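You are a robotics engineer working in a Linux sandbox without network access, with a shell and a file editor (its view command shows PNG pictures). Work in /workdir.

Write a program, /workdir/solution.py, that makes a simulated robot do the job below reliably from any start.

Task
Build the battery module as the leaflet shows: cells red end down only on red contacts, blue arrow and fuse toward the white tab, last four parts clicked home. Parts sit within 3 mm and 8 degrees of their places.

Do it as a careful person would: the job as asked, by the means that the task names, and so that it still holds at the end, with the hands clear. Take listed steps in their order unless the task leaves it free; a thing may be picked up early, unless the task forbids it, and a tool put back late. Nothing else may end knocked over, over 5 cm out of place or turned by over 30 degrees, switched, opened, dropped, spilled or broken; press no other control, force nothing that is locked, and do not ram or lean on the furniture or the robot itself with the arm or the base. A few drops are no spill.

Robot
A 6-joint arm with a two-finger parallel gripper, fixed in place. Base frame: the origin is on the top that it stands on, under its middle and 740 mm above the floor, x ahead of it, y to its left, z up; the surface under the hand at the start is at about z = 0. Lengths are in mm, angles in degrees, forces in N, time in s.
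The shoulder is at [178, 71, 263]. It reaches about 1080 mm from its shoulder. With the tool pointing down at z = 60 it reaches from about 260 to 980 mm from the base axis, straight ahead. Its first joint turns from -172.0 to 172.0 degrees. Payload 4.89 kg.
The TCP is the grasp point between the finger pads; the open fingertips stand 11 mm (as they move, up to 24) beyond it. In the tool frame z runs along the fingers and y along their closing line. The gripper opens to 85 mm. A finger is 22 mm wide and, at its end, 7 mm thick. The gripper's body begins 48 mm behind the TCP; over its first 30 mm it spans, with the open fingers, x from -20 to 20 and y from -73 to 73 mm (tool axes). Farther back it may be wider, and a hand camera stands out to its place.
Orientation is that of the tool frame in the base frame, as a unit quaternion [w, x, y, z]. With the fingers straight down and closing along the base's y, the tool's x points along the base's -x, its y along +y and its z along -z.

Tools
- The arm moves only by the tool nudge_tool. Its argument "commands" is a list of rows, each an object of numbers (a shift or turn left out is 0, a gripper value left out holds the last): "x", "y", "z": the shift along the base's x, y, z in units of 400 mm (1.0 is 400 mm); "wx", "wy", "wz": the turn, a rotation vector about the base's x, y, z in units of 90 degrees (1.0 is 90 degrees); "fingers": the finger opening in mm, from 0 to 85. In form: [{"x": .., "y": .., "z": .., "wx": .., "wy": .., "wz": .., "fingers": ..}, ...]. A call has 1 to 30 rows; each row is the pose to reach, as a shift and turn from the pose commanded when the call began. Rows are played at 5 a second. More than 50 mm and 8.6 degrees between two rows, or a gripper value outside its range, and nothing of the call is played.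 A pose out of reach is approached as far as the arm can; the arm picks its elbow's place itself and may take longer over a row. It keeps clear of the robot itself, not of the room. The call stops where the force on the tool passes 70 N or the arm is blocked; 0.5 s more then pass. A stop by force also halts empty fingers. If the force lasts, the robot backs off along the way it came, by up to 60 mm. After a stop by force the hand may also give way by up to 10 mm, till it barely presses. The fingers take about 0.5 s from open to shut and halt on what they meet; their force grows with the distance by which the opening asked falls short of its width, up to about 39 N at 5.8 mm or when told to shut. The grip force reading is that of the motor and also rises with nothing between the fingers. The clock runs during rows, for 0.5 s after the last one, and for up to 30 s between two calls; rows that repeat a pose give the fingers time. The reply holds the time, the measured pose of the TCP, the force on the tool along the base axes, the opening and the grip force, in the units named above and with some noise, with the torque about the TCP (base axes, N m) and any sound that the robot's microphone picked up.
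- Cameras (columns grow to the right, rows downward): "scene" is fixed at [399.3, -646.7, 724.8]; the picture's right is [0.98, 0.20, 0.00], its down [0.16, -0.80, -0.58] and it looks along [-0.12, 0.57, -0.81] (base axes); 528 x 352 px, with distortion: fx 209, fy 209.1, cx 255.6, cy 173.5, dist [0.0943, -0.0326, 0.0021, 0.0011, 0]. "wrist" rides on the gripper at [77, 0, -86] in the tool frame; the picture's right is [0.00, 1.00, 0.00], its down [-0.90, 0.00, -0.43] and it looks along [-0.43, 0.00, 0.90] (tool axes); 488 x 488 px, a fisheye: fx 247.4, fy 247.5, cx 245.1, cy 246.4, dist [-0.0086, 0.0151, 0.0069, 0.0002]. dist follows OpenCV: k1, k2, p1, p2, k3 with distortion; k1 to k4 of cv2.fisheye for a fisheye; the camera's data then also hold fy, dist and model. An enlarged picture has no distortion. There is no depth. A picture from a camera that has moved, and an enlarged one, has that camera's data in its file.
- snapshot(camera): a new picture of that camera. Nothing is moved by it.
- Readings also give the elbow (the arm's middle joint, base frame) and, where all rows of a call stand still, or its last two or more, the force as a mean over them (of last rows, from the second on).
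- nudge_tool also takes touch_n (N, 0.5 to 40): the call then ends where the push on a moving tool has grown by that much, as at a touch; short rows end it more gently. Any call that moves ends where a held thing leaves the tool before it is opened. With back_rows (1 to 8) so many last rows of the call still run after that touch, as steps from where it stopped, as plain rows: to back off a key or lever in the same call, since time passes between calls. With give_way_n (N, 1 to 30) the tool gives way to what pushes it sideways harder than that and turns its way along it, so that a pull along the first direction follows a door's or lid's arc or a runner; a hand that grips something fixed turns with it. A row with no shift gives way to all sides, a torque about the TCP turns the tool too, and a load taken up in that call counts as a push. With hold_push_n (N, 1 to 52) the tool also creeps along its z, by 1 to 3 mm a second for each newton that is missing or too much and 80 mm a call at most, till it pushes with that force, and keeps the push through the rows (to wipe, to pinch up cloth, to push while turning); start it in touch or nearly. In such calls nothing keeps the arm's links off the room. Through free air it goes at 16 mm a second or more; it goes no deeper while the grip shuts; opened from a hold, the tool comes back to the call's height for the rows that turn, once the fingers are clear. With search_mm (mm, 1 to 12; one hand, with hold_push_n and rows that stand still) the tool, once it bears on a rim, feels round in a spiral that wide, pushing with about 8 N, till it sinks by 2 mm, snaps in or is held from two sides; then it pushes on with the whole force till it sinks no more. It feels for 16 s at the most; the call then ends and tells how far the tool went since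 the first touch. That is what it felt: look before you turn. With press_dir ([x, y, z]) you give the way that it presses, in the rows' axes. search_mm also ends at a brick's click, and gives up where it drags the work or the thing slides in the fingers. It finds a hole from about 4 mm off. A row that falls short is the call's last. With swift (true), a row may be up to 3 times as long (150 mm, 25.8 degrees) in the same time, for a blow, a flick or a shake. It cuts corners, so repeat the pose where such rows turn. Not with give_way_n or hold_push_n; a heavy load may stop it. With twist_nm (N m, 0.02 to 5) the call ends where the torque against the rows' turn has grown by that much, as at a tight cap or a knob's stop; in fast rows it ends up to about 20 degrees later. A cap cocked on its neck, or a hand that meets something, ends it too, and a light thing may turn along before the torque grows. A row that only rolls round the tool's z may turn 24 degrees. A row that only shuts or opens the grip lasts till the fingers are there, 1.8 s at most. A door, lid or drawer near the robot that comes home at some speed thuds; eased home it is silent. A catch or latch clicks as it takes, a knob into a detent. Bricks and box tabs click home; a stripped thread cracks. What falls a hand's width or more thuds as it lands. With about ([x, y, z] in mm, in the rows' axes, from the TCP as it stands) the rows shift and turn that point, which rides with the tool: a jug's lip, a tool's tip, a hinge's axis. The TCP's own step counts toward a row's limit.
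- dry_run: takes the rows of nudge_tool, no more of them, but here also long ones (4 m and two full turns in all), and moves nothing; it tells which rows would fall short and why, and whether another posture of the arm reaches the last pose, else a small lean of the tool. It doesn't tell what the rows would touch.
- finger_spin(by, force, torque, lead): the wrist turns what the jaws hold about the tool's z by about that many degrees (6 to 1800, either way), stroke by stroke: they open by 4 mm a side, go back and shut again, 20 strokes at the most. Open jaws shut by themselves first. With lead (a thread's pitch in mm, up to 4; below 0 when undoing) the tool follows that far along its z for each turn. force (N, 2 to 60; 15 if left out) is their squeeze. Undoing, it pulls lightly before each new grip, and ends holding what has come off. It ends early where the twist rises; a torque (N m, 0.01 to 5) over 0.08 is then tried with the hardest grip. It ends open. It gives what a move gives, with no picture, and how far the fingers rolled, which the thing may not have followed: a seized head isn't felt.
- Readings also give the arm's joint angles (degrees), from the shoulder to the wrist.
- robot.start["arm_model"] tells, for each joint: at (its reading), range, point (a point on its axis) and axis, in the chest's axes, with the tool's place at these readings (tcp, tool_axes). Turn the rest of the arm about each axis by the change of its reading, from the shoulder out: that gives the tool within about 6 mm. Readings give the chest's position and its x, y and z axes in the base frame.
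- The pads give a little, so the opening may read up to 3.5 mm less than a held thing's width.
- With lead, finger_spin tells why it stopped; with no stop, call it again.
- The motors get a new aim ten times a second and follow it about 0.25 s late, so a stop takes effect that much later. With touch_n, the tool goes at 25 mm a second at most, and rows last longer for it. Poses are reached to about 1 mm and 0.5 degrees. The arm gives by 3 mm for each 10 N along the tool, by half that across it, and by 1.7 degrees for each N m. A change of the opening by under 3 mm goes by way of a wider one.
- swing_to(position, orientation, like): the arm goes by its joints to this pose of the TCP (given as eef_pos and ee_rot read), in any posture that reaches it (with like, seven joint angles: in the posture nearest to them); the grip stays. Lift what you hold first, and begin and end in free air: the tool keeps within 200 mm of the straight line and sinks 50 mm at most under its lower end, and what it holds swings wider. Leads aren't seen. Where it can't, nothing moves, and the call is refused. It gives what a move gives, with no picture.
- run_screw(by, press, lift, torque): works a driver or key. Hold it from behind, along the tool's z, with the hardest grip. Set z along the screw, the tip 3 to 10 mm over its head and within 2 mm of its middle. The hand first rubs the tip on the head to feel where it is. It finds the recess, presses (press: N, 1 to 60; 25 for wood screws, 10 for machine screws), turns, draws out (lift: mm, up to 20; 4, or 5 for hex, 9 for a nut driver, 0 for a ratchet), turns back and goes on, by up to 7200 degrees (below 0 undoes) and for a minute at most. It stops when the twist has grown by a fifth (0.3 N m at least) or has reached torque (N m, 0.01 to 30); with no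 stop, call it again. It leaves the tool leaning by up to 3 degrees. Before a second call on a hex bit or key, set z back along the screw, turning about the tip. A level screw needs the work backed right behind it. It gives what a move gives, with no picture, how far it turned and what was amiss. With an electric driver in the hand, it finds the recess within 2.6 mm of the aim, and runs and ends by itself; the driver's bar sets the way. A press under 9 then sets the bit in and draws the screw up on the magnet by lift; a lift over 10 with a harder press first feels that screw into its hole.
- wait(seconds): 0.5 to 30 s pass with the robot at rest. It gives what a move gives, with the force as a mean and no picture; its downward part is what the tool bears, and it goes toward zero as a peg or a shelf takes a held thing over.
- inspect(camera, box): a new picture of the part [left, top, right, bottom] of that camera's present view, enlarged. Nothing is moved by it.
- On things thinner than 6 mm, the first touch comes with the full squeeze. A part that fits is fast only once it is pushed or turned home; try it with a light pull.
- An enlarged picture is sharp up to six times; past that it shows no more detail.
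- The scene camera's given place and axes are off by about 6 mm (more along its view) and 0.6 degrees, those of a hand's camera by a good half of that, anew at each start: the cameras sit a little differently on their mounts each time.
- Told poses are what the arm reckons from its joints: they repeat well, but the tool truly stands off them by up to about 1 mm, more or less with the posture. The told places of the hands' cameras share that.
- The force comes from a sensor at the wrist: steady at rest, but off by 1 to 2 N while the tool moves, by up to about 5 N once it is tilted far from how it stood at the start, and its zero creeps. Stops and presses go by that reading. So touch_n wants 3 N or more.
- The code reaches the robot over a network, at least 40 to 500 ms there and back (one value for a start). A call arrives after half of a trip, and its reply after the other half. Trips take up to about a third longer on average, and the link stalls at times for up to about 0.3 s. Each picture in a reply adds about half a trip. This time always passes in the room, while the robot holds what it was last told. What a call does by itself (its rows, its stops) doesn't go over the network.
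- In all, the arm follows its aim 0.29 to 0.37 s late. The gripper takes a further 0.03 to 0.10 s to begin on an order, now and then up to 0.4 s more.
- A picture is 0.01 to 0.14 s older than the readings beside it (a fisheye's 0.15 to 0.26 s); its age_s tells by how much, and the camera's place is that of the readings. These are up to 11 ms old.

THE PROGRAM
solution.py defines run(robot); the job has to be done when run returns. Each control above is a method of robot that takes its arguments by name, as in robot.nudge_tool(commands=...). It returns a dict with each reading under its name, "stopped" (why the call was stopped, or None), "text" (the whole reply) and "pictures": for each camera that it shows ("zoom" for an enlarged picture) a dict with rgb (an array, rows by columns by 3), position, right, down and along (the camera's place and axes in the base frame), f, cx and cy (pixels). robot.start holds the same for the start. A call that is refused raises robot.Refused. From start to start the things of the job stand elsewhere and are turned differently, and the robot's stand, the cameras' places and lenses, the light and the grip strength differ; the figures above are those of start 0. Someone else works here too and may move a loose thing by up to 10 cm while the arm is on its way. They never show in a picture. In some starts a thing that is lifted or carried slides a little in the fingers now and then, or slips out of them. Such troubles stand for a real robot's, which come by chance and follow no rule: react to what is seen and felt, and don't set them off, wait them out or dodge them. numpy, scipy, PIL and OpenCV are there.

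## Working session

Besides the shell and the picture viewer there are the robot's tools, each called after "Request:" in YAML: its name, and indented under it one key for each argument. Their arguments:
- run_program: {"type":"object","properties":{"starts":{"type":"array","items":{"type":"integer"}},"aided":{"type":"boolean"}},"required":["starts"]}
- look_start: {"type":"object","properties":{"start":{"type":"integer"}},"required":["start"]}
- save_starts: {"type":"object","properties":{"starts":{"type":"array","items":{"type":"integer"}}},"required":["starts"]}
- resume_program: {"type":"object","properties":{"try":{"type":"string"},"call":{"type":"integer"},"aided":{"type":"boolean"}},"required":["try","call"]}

Start 0 reads:
time: 0.0
eef_pos: [382.8, -276.6, 310.7]
ee_rot: [0.0, 0.0, 1.0, 0.0]
wrist_force: [0.0, 0.0, 0.0]
wrist_torque: [0.0, 0.0, 0.0]
finger_gap: 85.2
gripper_force: 0.0
joint angles: [-59.0, -9.0, 0.0, 118.4, 109.4, 90.0, -59.0]
elbow: [31.9, 59.9, 683.0]
chest position: [-0.0, 0.1, 262.9]
chest axes: [[1.0, 0.0, 0.0], [0.0, 1.0, 0.0], [0.0, 0.0, 1.0]]
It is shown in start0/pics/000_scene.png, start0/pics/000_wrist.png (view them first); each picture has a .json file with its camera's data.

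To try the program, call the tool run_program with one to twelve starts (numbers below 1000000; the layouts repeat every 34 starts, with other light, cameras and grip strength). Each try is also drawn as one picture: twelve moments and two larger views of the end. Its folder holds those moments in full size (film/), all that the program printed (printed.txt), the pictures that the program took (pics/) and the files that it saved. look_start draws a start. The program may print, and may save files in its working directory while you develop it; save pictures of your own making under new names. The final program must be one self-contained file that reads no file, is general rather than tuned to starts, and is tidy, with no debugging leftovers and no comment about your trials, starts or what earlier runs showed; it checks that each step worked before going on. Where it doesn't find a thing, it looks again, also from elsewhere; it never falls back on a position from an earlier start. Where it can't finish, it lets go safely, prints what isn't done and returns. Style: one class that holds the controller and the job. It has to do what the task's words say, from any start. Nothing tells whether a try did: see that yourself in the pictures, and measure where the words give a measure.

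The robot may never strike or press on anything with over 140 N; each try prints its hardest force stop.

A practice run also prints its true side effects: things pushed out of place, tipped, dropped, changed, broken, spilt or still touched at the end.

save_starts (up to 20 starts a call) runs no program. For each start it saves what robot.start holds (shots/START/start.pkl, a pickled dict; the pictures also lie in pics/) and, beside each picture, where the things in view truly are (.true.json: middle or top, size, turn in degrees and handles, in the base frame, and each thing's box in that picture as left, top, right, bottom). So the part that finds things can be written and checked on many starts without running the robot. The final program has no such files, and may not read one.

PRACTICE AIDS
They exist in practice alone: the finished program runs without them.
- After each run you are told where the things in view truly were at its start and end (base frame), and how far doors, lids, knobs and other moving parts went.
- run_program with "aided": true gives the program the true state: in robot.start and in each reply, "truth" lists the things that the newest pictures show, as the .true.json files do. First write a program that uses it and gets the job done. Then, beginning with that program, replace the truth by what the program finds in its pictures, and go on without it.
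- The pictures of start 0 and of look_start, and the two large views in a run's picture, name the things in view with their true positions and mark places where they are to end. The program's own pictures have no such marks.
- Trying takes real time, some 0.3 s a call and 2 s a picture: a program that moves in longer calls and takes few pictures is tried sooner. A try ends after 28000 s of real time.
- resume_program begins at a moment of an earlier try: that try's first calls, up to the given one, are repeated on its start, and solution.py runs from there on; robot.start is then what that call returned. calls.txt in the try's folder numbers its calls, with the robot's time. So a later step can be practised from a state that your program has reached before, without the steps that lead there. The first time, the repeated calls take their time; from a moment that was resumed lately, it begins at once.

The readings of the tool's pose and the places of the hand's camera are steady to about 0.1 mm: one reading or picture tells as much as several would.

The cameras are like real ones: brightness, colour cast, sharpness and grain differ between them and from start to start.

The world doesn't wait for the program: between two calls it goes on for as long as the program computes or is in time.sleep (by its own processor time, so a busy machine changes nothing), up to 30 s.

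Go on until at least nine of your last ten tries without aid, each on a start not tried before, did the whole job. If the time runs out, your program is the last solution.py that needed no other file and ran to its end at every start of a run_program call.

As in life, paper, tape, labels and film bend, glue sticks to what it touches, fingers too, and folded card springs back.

View /workdir/start0/pics/000_scene.png

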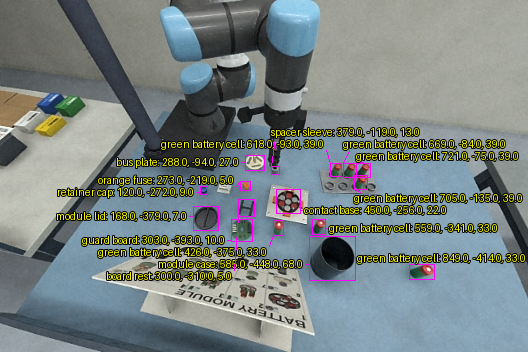

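View /workdir/start0/pics/000_wrist.png

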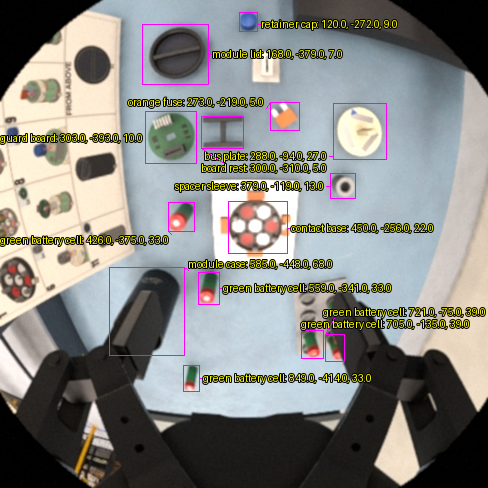

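```bash
cd /workdir; ls -laR . | head -50; cat start0/pics/*.json; nproc; free -g; python3 -c "import cv2, numpy, scipy; print(cv2.__version__, numpy.__version__, scipy.__version__)"
```

```text
.:
total 16
drwxr-xr-x  4 agent agent 4096 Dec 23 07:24 .
drwxr-xr-x 22 root  root  4096 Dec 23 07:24 ..
drwxr-xr-x  2 agent agent 4096 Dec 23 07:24 pics
drwxr-xr-x  3 agent agent 4096 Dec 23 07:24 start0

./pics:
total 8
drwxr-xr-x 2 agent agent 4096 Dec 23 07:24 .
drwxr-xr-x 4 agent agent 4096 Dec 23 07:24 ..

./start0:
total 12
drwxr-xr-x 3 agent agent 4096 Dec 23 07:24 .
drwxr-xr-x 4 agent agent 4096 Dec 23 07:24 ..
drwxr-xr-x 2 agent agent 4096 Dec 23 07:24 pics

./start0/pics:
total 668
drwxr-xr-x 2 agent agent   4096 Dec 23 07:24 .
drwxr-xr-x 3 agent agent   4096 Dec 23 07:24 ..
-rw-r--r-- 1 agent agent    273 Jan  1  1970 000_scene.json
-rw-r--r-- 1 agent agent 310975 Jan  1  1970 000_scene.png
-rw-r--r-- 1 agent agent    269 Jan  1  1970 000_wrist.json
-rw-r--r-- 1 agent agent 352307 Jan  1  1970 000_wrist.png
{"position": [399.3, -646.7, 724.8], "right": [0.9796, 0.2008, 0.0], "down": [0.1635, -0.7979, -0.5802], "along": [-0.1165, 0.5684, -0.8144], "f": 209.0, "cx": 255.6, "cy": 173.5, "fy": 209.1, "dist": [0.0943, -0.0326, 0.0021, 0.0011, 0], "model": "radial", "age_s": 0.098}{"position": [305.7, -275.8, 396.6], "right": [0.0007, 1.0, 0.0009], "down": [0.9027, -0.0009, 0.4303], "along": [0.4303, 0.0006, -0.9027], "f": 247.4, "cx": 245.1, "cy": 246.4, "fy": 247.5, "dist": [-0.0086, 0.0151, 0.0069, 0.0002], "model": "fisheye", "age_s": 0.236}2
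               total        used        free      shared  buff/cache   available
Mem:               3           0           3           0           0           3
Swap:              0           0           0
4.12.0 2.3.5 1.16.1
```

Request:
save_starts:
  starts: [0,1,2,3,4,5,6,7,8,9,10,11,12,13,14,15,16,17,18,19]

```text
shots/0: start.pkl, pics/000_scene.true.json, pics/000_wrist.true.json
shots/1: start.pkl, pics/000_scene.true.json, pics/000_wrist.true.json
shots/2: start.pkl, pics/000_scene.true.json, pics/000_wrist.true.json
shots/3: start.pkl, pics/000_scene.true.json, pics/000_wrist.true.json
shots/4: start.pkl, pics/000_scene.true.json, pics/000_wrist.true.json
shots/5: start.pkl, pics/000_scene.true.json, pics/000_wrist.true.json
shots/6: start.pkl, pics/000_scene.true.json, pics/000_wrist.true.json
shots/7: start.pkl, pics/000_scene.true.json, pics/000_wrist.true.json
shots/8: start.pkl, pics/000_scene.true.json, pics/000_wrist.true.json
shots/9: start.pkl, pics/000_scene.true.json, pics/000_wrist.true.json
shots/10: start.pkl, pics/000_scene.true.json, pics/000_wrist.true.json
shots/11: start.pkl, pics/000_scene.true.json, pics/000_wrist.true.json
shots/12: start.pkl, pics/000_scene.true.json, pics/000_wrist.true.json
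shots/13: start.pkl, pics/000_scene.true.json, pics/000_wrist.true.json
shots/14: start.pkl, pics/000_scene.true.json, pics/000_wrist.true.json
shots/15: start.pkl, pics/000_scene.true.json, pics/000_wrist.true.json
shots/16: start.pkl, pics/000_scene.true.json, pics/000_wrist.true.json
shots/17: start.pkl, pics/000_scene.true.json, pics/000_wrist.true.json
shots/18: start.pkl, pics/000_scene.true.json, pics/000_wrist.true.json
shots/19: start.pkl, pics/000_scene.true.json, pics/000_wrist.true.json
```

Request:
look_start:
  start: 1

```text
time: 0.0
eef_pos: [-41.8, -558.7, 263.3]
ee_rot: [0.0, 0.0, 1.0, 0.0]
wrist_force: [0.0, 0.0, 0.0]
wrist_torque: [0.0, 0.0, 0.0]
finger_gap: 85.1
gripper_force: 0.2
joint angles: [-113.9, 13.5, 0.0, 102.3, 115.8, 90.0, -113.9]
elbow: [25.7, -94.1, 676.0]
chest position: [-0.2, 0.2, 262.9]
chest axes: [[1.0, 0.0, 0.0], [0.0, 1.0, 0.0], [0.0, 0.0, 1.0]]
pictures: runs/002_start1/pics/000_scene.png, runs/002_start1/pics/000_wrist.png
```

```bash
cd /workdir; ls; ls shots/0 shots/0/pics; cat shots/0/pics/000_wrist.true.json; echo; cat shots/0/pics/000_scene.true.json; python3 -c "
import pickle
s=pickle.load(open('shots/0/start.pkl','rb'))
for k,v in s.items():
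    if k=='pictures':
        for c,p in v.items(): print(c,{a:(b if a!='rgb' else b.shape) for a,b in p.items()})
    else: print(k,repr(v))
"
```

```text
pics
runs
shots
start0
shots/0:
pics
start.pkl

shots/0/pics:
000_scene.json
000_scene.png
000_scene.true.json
000_wrist.json
000_wrist.png
000_wrist.true.json
{"time_s": 0.0, "things": [{"name": "green battery cell", "centre": [849.0, -414.0, 33.0], "size": [26.0, 26.0, 65.0], "yaw": 20.0, "tilt": 0, "foot_top_z": [0.0, 65.0], "box": [183, 365, 199, 391]}, {"name": "green battery cell", "centre": [705.0, -135.0, 39.0], "size": [26.0, 26.0, 65.0], "yaw": 153.0, "tilt": 0, "foot_top_z": [6.0, 71.0], "box": [301, 330, 323, 358]}, {"name": "green battery cell", "centre": [559.0, -341.0, 33.0], "size": [26.0, 26.0, 65.0], "yaw": -110.0, "tilt": 0, "foot_top_z": [0.0, 65.0], "box": [198, 272, 219, 304]}, {"name": "green battery cell", "centre": [426.0, -375.0, 33.0], "size": [26.0, 26.0, 65.0], "yaw": -34.0, "tilt": 0, "foot_top_z": [0.0, 65.0], "box": [168, 202, 194, 231]}, {"name": "green battery cell", "centre": [721.0, -75.0, 39.0], "size": [26.0, 26.0, 65.0], "yaw": -138.0, "tilt": 0, "foot_top_z": [6.0, 71.0], "box": [325, 334, 344, 361]}, {"name": "green battery cell", "centre": [669.0, -84.0, 39.0], "size": [26.0, 26.0, 65.0], "yaw": -115.0, "tilt": 0, "foot_top_z": [6.0, 71.0]}, {"name": "green battery cell", "centre": [618.0, -93.0, 39.0], "size": [26.0, 26.0, 65.0], "yaw": -92.0, "tilt": 0, "foot_top_z": [6.0, 71.0]}, {"name": "bus plate", "centre": [288.0, -94.0, 27.0], "size": [80.0, 80.0, 54.0], "yaw": -65.0, "tilt": 0, "foot_top_z": [0.0, 54.0], "box": [333, 103, 386, 159]}, {"name": "spacer sleeve", "centre": [379.0, -119.0, 13.0], "size": [32.0, 32.0, 26.0], "yaw": 22.0, "tilt": 0, "foot_top_z": [0.0, 26.0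], "box": [330, 173, 355, 198]}, {"name": "guard board", "centre": [303.0, -393.0, 10.0], "size": [77.0, 75.0, 20.0], "yaw": 107.0, "tilt": 0, "foot_top_z": [0.0, 20.0], "box": [145, 111, 196, 163]}, {"name": "retainer cap", "centre": [120.0, -272.0, 9.0], "size": [25.0, 25.0, 18.0], "yaw": 162.0, "tilt": 0, "foot_top_z": [0.0, 18.0], "box": [239, 12, 257, 31]}, {"name": "orange fuse", "centre": [273.0, -219.0, 5.0], "size": [29.0, 9.0, 33.0], "yaw": 128.0, "tilt": 90, "foot_top_z": [0.0, 9.0], "box": [270, 102, 299, 130]}, {"name": "module case", "centre": [585.0, -448.0, 68.0], "size": [86.0, 86.0, 136.0], "yaw": -93.0, "tilt": 0, "foot_top_z": [0.0, 136.0], "box": [109, 267, 184, 355]}, {"name": "module lid", "centre": [168.0, -379.0, 7.0], "size": [86.0, 86.0, 14.0], "yaw": -84.0, "tilt": 0, "foot_top_z": [0.0, 14.0], "box": [142, 24, 208, 84]}, {"name": "contact base", "centre": [450.0, -256.0, 22.0], "size": [86.0, 93.0, 28.0], "yaw": 180.0, "tilt": 0, "foot_top_z": [8.0, 36.0], "box": [228, 201, 287, 253]}, {"name": "board rest", "centre": [300.0, -310.0, 5.0], "size": [48.0, 60.0, 9.0], "yaw": 180.0, "tilt": 0, "foot_top_z": [0.0, 9.0], "box": [201, 116, 243, 148]}]}
{"time_s": 0.0, "things": [{"name": "green battery cell", "centre": [849.0, -414.0, 33.0], "size": [26.0, 26.0, 65.0], "yaw": 20.0, "tilt": 0, "foot_top_z": [0.0, 65.0], "box": [409, 264, 434, 279]}, {"name": "green battery cell", "centre": [705.0, -135.0, 39.0], "size": [26.0, 26.0, 65.0], "yaw": 153.0, "tilt": 0, "foot_top_z": [6.0, 71.0], "box": [354, 175, 367, 189]}, {"name": "green battery cell", "centre": [559.0, -341.0, 33.0], "size": [26.0, 26.0, 65.0], "yaw": -110.0, "tilt": 0, "foot_top_z": [0.0, 65.0], "box": [312, 219, 325, 234]}, {"name": "green battery cell", "centre": [426.0, -375.0, 33.0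], "size": [26.0, 26.0, 65.0], "yaw": -34.0, "tilt": 0, "foot_top_z": [0.0, 65.0], "box": [273, 220, 283, 235]}, {"name": "green battery cell", "centre": [721.0, -75.0, 39.0], "size": [26.0, 26.0, 65.0], "yaw": -138.0, "tilt": 0, "foot_top_z": [6.0, 71.0], "box": [356, 163, 370, 177]}, {"name": "green battery cell", "centre": [669.0, -84.0, 39.0], "size": [26.0, 26.0, 65.0], "yaw": -115.0, "tilt": 0, "foot_top_z": [6.0, 71.0], "box": [343, 163, 356, 177]}, {"name": "green battery cell", "centre": [618.0, -93.0, 39.0], "size": [26.0, 26.0, 65.0], "yaw": -92.0, "tilt": 0, "foot_top_z": [6.0, 71.0], "box": [330, 163, 341, 176]}, {"name": "bus plate", "centre": [288.0, -94.0, 27.0], "size": [80.0, 80.0, 54.0], "yaw": -65.0, "tilt": 0, "foot_top_z": [0.0, 54.0], "box": [245, 155, 264, 170]}, {"name": "spacer sleeve", "centre": [379.0, -119.0, 13.0], "size": [32.0, 32.0, 26.0], "yaw": 22.0, "tilt": 0, "foot_top_z": [0.0, 26.0], "box": [271, 166, 279, 174]}, {"name": "guard board", "centre": [303.0, -393.0, 10.0], "size": [77.0, 75.0, 20.0], "yaw": 107.0, "tilt": 0, "foot_top_z": [0.0, 20.0], "box": [231, 219, 252, 241]}, {"name": "retainer cap", "centre": [120.0, -272.0, 9.0], "size": [25.0, 25.0, 18.0], "yaw": 162.0, "tilt": 0, "foot_top_z": [0.0, 18.0], "box": [200, 186, 207, 194]}, {"name": "orange fuse", "centre": [273.0, -219.0, 5.0], "size": [29.0, 9.0, 33.0], "yaw": 128.0, "tilt": 90, "foot_top_z": [0.0, 9.0], "box": [240, 181, 250, 190]}, {"name": "module case", "centre": [585.0, -448.0, 68.0], "size": [86.0, 86.0, 136.0], "yaw": -93.0, "tilt": 0, "foot_top_z": [0.0, 136.0], "box": [309, 236, 355, 280]}, {"name": "module lid", "centre": [168.0, -379.0, 7.0], "size": [86.0, 86.0, 14.0], "yaw": -84.0, "tilt": 0, "foot_top_z": [0.0, 14.0], "box": [193, 206, 218, 230]}, {"name":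 "contact base", "centre": [450.0, -256.0, 22.0], "size": [86.0, 93.0, 28.0], "yaw": 180.0, "tilt": 0, "foot_top_z": [8.0, 36.0], "box": [276, 189, 300, 213]}, {"name": "board rest", "centre": [300.0, -310.0, 5.0], "size": [48.0, 60.0, 9.0], "yaw": 180.0, "tilt": 0, "foot_top_z": [0.0, 9.0], "box": [238, 199, 254, 216]}]}stopped None
text 'time: 0.0\neef_pos: [382.8, -276.6, 310.7]\nee_rot: [0.0, 0.0, 1.0, 0.0]\nwrist_force: [0.0, 0.0, 0.0]\nwrist_torque: [0.0, 0.0, 0.0]\nfinger_gap: 85.2\ngripper_force: 0.0\njoint angles: [-59.0, -9.0, 0.0, 118.4, 109.4, 90.0, -59.0]\nelbow: [31.9, 59.9, 683.0]\nchest position: [-0.0, 0.1, 262.9]\nchest axes: [[1.0, 0.0, 0.0], [0.0, 1.0, 0.0], [0.0, 0.0, 1.0]]'
time 0.0
eef_pos [382.8, -276.6, 310.7]
ee_rot [0.0, 0.0, 1.0, 0.0]
wrist_force [0.0, 0.0, 0.0]
wrist_torque [0.0, 0.0, 0.0]
finger_gap 85.2
gripper_force 0.0
joint angles [-59.0, -9.0, 0.0, 118.4, 109.4, 90.0, -59.0]
elbow [31.9, 59.9, 683.0]
chest position [-0.0, 0.1, 262.9]
chest axes [[1.0, 0.0, 0.0], [0.0, 1.0, 0.0], [0.0, 0.0, 1.0]]
scene {'position': array([ 399.3, -646.7,  724.8]), 'right': array([0.9796, 0.2008, 0.    ]), 'down': array([ 0.1635, -0.7979, -0.5802]), 'along': array([-0.1165,  0.5684, -0.8144]), 'f': 209.0, 'cx': 255.6, 'cy': 173.5, 'fy': 209.1, 'dist': array([ 0.0943, -0.0326,  0.0021,  0.0011,  0.    ]), 'model': 'radial', 'age_s': 0.098, 'rgb': (352, 528, 3)}
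wrist {'position': array([ 305.7, -275.8,  396.6]), 'right': array([7.e-04, 1.e+00, 9.e-04]), 'down': array([ 9.027e-01, -9.000e-04,  4.303e-01]), 'along': array([ 4.303e-01,  6.000e-04, -9.027e-01]), 'f': 247.4, 'cx': 245.1, 'cy': 246.4, 'fy': 247.5, 'dist': array([-0.0086,  0.0151,  0.0069,  0.0002]), 'model': 'fisheye', 'age_s': 0.236, 'rgb': (488, 488, 3)}
arm_model {'at': [-58.97, -8.98, 0.0, 118.35, 109.36, 90.0, -58.95], 'range': [[-170.0, 170.0], [-95.0, 112.0], [0.0, 0.0], [2.0, 164.0], [-66.0, 273.0], [-170.0, 170.0], [-175.0, 175.0]], 'point': [[60.0, 0.0, 0.0], [178.2, 71.1, 0.0], [178.2, 71.1, 0.0], [31.8, 60.4, 419.8], [222.5, -256.4, 289.8], [331.3, -191.0, 289.8], [382.8, -276.6, 189.8]], 'axis': [[0.0, 0.0, 1.0], [0.8569, 0.5156, 0.0], [0.0, 0.0, 0.0], [0.8569, 0.5156, 0.0], [-0.8569, -0.5156, 0.0], [-0.5156, 0.8569, 0.0003], [-0.0002, 0.0002, -1.0]], 'slides': [False, False, False, False, False, False, False], 'tcp': [382.8, -276.6, 47.7], 'tool_axes': [[-1.0, 0.0003, 0.0002], [0.0003, 1.0, 0.0002], [-0.0002, 0.0002, -1.0]]}
```

View /workdir/runs/002_start1/pics/000_scene.png

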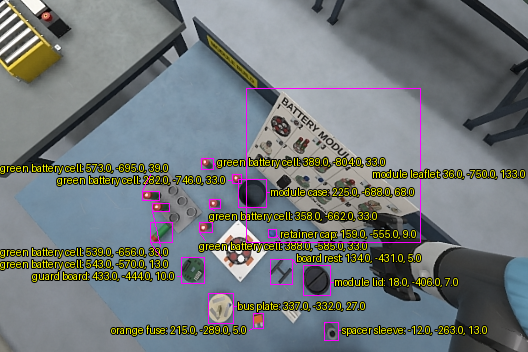

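View /workdir/runs/002_start1/pics/000_wrist.png

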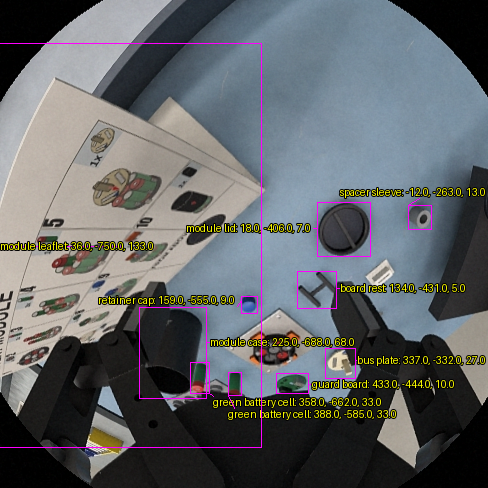

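Request:
save_starts:
  starts: [20,21,22,23,24,25,26,27,28,29,30,31,32,33]

```text
shots/20: start.pkl, pics/000_scene.true.json, pics/000_wrist.true.json
shots/21: start.pkl, pics/000_scene.true.json, pics/000_wrist.true.json
shots/22: start.pkl, pics/000_scene.true.json, pics/000_wrist.true.json
shots/23: start.pkl, pics/000_scene.true.json, pics/000_wrist.true.json
shots/24: start.pkl, pics/000_scene.true.json, pics/000_wrist.true.json
shots/25: start.pkl, pics/000_scene.true.json, pics/000_wrist.true.json
shots/26: start.pkl, pics/000_scene.true.json, pics/000_wrist.true.json
shots/27: start.pkl, pics/000_scene.true.json, pics/000_wrist.true.json
shots/28: start.pkl, pics/000_scene.true.json, pics/000_wrist.true.json
shots/29: start.pkl, pics/000_scene.true.json, pics/000_wrist.true.json
shots/30: start.pkl, pics/000_scene.true.json, pics/000_wrist.true.json
shots/31: start.pkl, pics/000_scene.true.json, pics/000_wrist.true.json
shots/32: start.pkl, pics/000_scene.true.json, pics/000_wrist.true.json
shots/33: start.pkl, pics/000_scene.true.json, pics/000_wrist.true.json
```

```bash
cd /workdir; mkdir -p dev; cat > dev/sheet.py <<'E'
import pickle,cv2,numpy as np
for part,rng in enumerate([range(0,12),range(12,24),range(24,34)]):
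    ims=[]
    for i in rng:
        s=pickle.load(open(f'shots/{i}/start.pkl','rb'))
        a=s['pictures']['scene']['rgb'];a=cv2.resize(a,(528,352)).copy()
        cv2.putText(a,str(i),(5,25),0,0.9,(255,255,0),2)
        ims.append(a)
    while len(ims)%3: ims.append(ims[0]*0)
    im=np.vstack([np.hstack(ims[k:k+3]) for k in range(0,len(ims),3)])
    cv2.imwrite(f'dev/sheet{part}.png',im[:,:,::-1])
E
python3 dev/sheet.py
python3 - <<'E'
import pickle,json,numpy as np
for i in range(34):
    s=pickle.load(open(f'/workdir/shots/{i}/start.pkl','rb'))
    T={}
    for c in ('scene','wrist'):
        for t in json.load(open(f'/workdir/shots/{i}/pics/000_{c}.true.json'))['things']:
            T[(t['name'],tuple(t['centre']))]=t
    b=[t for t in T.values() if t['name']=='contact base']
    print(i,s['eef_pos'],s['ee_rot'],s['chest position'],s['pictures']['scene']['position'],s['pictures']['scene']['rgb'].shape,s['pictures']['wrist']['rgb'].shape,s['pictures']['wrist']['f'],len(T),[(x['centre'],x['yaw'],x['foot_top_z']) for x in b])
E
```

```text
0 [382.8, -276.6, 310.7] [0.0, 0.0, 1.0, 0.0] [-0.0, 0.1, 262.9] [ 399.3 -646.7  724.8] (352, 528, 3) (488, 488, 3) 247.4 16 [([450.0, -256.0, 22.0], 180.0, [8.0, 36.0])]
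1 [-41.8, -558.7, 263.3] [0.0, 0.0, 1.0, 0.0] [-0.2, 0.2, 262.9] [ 220.  -650.9  723.8] (352, 528, 3) (488, 488, 3) 247.4 16 []
2 [592.0, 171.8, 316.5] [0.0, 0.0, 1.0, 0.0] [0.0, 0.0, 263.3] [  53.2 -498.3  724.9] (352, 528, 3) (488, 488, 3) 247.4 14 []
3 [503.9, 233.6, 262.5] [0.001, -0.001, 1.0, 0.0] [-0.2, -0.0, 263.2] [ 221.7 -646.4  725.3] (352, 528, 3) (488, 488, 3) 247.4 14 []
4 [337.2, -301.8, 307.8] [0.0, 0.001, 1.0, 0.001] [0.2, -0.1, 263.1] [402.  646.6 725.1] (352, 528, 3) (488, 488, 3) 247.4 16 []
5 [437.4, -356.8, 315.1] [0.001, 0.0, 1.0, 0.0] [-0.2, -0.2, 263.0] [  53.6 -499.   564.8] (352, 528, 3) (488, 488, 3) 247.4 16 [([500.0, -306.0, 22.0], 180.0, [8.0, 36.0])]
6 [562.5, 45.1, 278.8] [0.0, 0.0, 1.0, 0.0] [0.0, 0.0, 263.1] [ 222.2 -498.4  724.4] (352, 528, 3) (488, 488, 3) 247.4 16 [([550.0, -256.0, 22.0], 180.0, [8.0, 36.0])]
7 [273.0, -461.7, 286.9] [0.0, 0.0, 1.0, 0.0] [-0.1, -0.0, 263.2] [ 400.9 -646.7  564.8] (352, 528, 3) (488, 488, 3) 247.4 16 []
8 [328.1, -347.3, 292.1] [0.0, -0.001, 1.0, 0.001] [-0.1, 0.2, 263.1] [  53.1 -499.5  564.6] (352, 528, 3) (488, 488, 3) 247.4 16 [([306.0, -600.0, 22.0], -90.0, [8.0, 36.0])]
9 [488.2, -23.0, 340.0] [0.0, 0.0, 1.0, 0.0] [0.1, -0.1, 263.0] [ 399.7 -645.6  565.7] (352, 528, 3) (488, 488, 3) 247.4 16 [([450.0, -256.0, 22.0], 180.0, [8.0, 36.0])]
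10 [292.5, -412.2, 350.3] [0.0, 0.0, 1.0, 0.0] [0.0, -0.0, 263.0] [ 402.2 -645.8  566. ] (352, 528, 3) (488, 488, 3) 247.4 16 []
11 [473.8, -148.7, 326.0] [-0.001, 0.0, 1.0, -0.001] [0.2, 0.0, 263.0] [398.7 644.7 567.4] (352, 528, 3) (488, 488, 3) 247.4 16 [([550.0, -206.0, 22.0], 180.0, [8.0, 36.0])]
12 [349.0, -429.9, 291.3] [0.0, -0.001, 1.0, 0.0] [-0.1, -0.1, 263.1] [399.3 494.5 727.6] (352, 528, 3) (488, 488, 3) 247.4 16 []
13 [520.1, -129.9, 331.8] [0.001, 0.0, 1.0, -0.001] [-0.0, 0.1, 263.0] [  53.3 -500.   724.8] (352, 528, 3) (488, 488, 3) 247.4 16 [([500.0, -206.0, 22.0], 180.0, [8.0, 36.0])]
14 [524.8, -306.8, 316.1] [0.0, 0.0, 1.0, 0.0] [-0.2, 0.0, 263.0] [ 223.9 -648.9  720.3] (352, 528, 3) (488, 488, 3) 247.4 16 [([400.0, -306.0, 22.0], 180.0, [8.0, 36.0])]
15 [382.0, -242.7, 252.5] [0.0, 0.0, 1.0, 0.0] [-0.1, 0.0, 262.8] [ 221.8 -498.9  564.1] (352, 528, 3) (488, 488, 3) 247.4 16 [([500.0, -306.0, 22.0], 180.0, [8.0, 36.0])]
16 [416.8, -191.6, 329.7] [-0.001, 0.0, 1.0, -0.001] [0.2, 0.0, 262.9] [ 400.9 -497.7  724.3] (352, 528, 3) (488, 488, 3) 247.4 16 [([600.0, -294.0, 22.0], 0.0, [8.0, 36.0])]
17 [504.7, 31.5, 249.2] [0.0, 0.001, 1.0, 0.001] [-0.1, 0.0, 263.0] [  53.1 -497.5  565.1] (352, 528, 3) (488, 488, 3) 247.4 16 [([550.0, -256.0, 22.0], 180.0, [8.0, 36.0])]
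18 [583.0, 80.6, 344.1] [0.0, 0.001, 1.0, 0.0] [-0.2, -0.1, 262.9] [ 221.8 -646.9  724.9] (352, 528, 3) (488, 488, 3) 247.4 14 []
19 [448.8, -340.7, 320.5] [0.0, 0.0, 1.0, 0.0] [-0.0, 0.2, 263.0] [  52.4 -496.9  565.1] (352, 528, 3) (488, 488, 3) 247.4 16 [([550.0, -306.0, 22.0], 180.0, [8.0, 36.0])]
20 [463.3, -182.8, 310.6] [0.0, 0.0, 1.0, -0.001] [0.1, -0.1, 263.0] [398.9 644.7 567.2] (352, 528, 3) (488, 488, 3) 247.4 16 [([450.0, -307.0, 22.0], 180.0, [8.0, 36.0])]
21 [166.2, -483.8, 303.0] [0.0, 0.0, 1.0, 0.0] [-0.1, -0.1, 263.1] [ 399.8 -647.9  724. ] (352, 528, 3) (488, 488, 3) 247.4 16 []
22 [477.9, -26.4, 306.7] [0.0, -0.001, 1.0, -0.001] [0.1, 0.0, 263.1] [ 221.3 -497.3  724.5] (352, 528, 3) (488, 488, 3) 247.4 16 [([570.0, -278.0, 22.0], -45.0, [8.0, 36.0])]
23 [451.7, -9.2, 329.6] [0.0, 0.0, 1.0, 0.0] [-0.1, -0.0, 263.0] [401.9 646.7 725.1] (352, 528, 3) (488, 488, 3) 247.4 16 [([550.0, -256.0, 22.0], 180.0, [8.0, 36.0])]
24 [280.1, -368.1, 272.0] [-0.001, -0.001, 1.0, 0.0] [-0.1, 0.0, 262.9] [398.4 644.5 568.5] (352, 528, 3) (488, 488, 3) 247.4 16 []
25 [429.0, 117.7, 259.7] [0.001, 0.003, 1.0, 0.003] [-0.1, 0.0, 263.0] [ 401.8 -647.6  724.5] (352, 528, 3) (488, 488, 3) 247.4 14 []
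26 [190.3, -391.7, 311.7] [0.0, 0.0, 1.0, 0.0] [-0.1, -0.1, 262.9] [ 222.4 -648.   724.6] (352, 528, 3) (488, 488, 3) 247.4 16 []
27 [568.3, -21.1, 334.5] [0.0, 0.0, 1.0, 0.0] [-0.0, 0.0, 262.9] [398.6 495.4 566.3] (352, 528, 3) (488, 488, 3) 247.4 15 []
28 [446.0, 244.5, 290.6] [0.0, 0.0, 1.0, 0.0] [-0.1, -0.0, 263.1] [  54.3 -497.   566.8] (352, 528, 3) (488, 488, 3) 247.4 15 []
29 [503.4, -241.2, 250.5] [0.0, 0.0, 1.0, 0.0] [-0.1, 0.1, 263.3] [  55.7 -647.7  562.8] (352, 528, 3) (488, 488, 3) 247.4 16 [([500.0, -306.0, 22.0], 180.0, [8.0, 36.0])]
30 [177.8, -401.9, 300.8] [0.0, 0.0, 1.0, 0.0] [0.1, 0.0, 263.0] [400.9 645.3 726.1] (352, 528, 3) (488, 488, 3) 247.4 16 []
31 [504.8, -59.9, 348.7] [0.0, 0.0, 1.0, 0.0] [-0.0, 0.0, 262.8] [ 222.6 -648.4  724.5] (352, 528, 3) (488, 488, 3) 247.4 16 [([500.0, -306.0, 22.0], 180.0, [8.0, 36.0])]
32 [431.8, 157.5, 349.9] [0.0, 0.0, 1.0, 0.0] [-0.1, -0.1, 262.9] [  53.6 -646.7  566.3] (352, 528, 3) (488, 488, 3) 247.4 14 []
33 [303.0, -478.0, 272.8] [0.0, 0.0, 1.0, 0.0] [0.1, -0.1, 262.9] [400.8 495.1 726.5] (352, 528, 3) (488, 488, 3) 247.4 16 []
```

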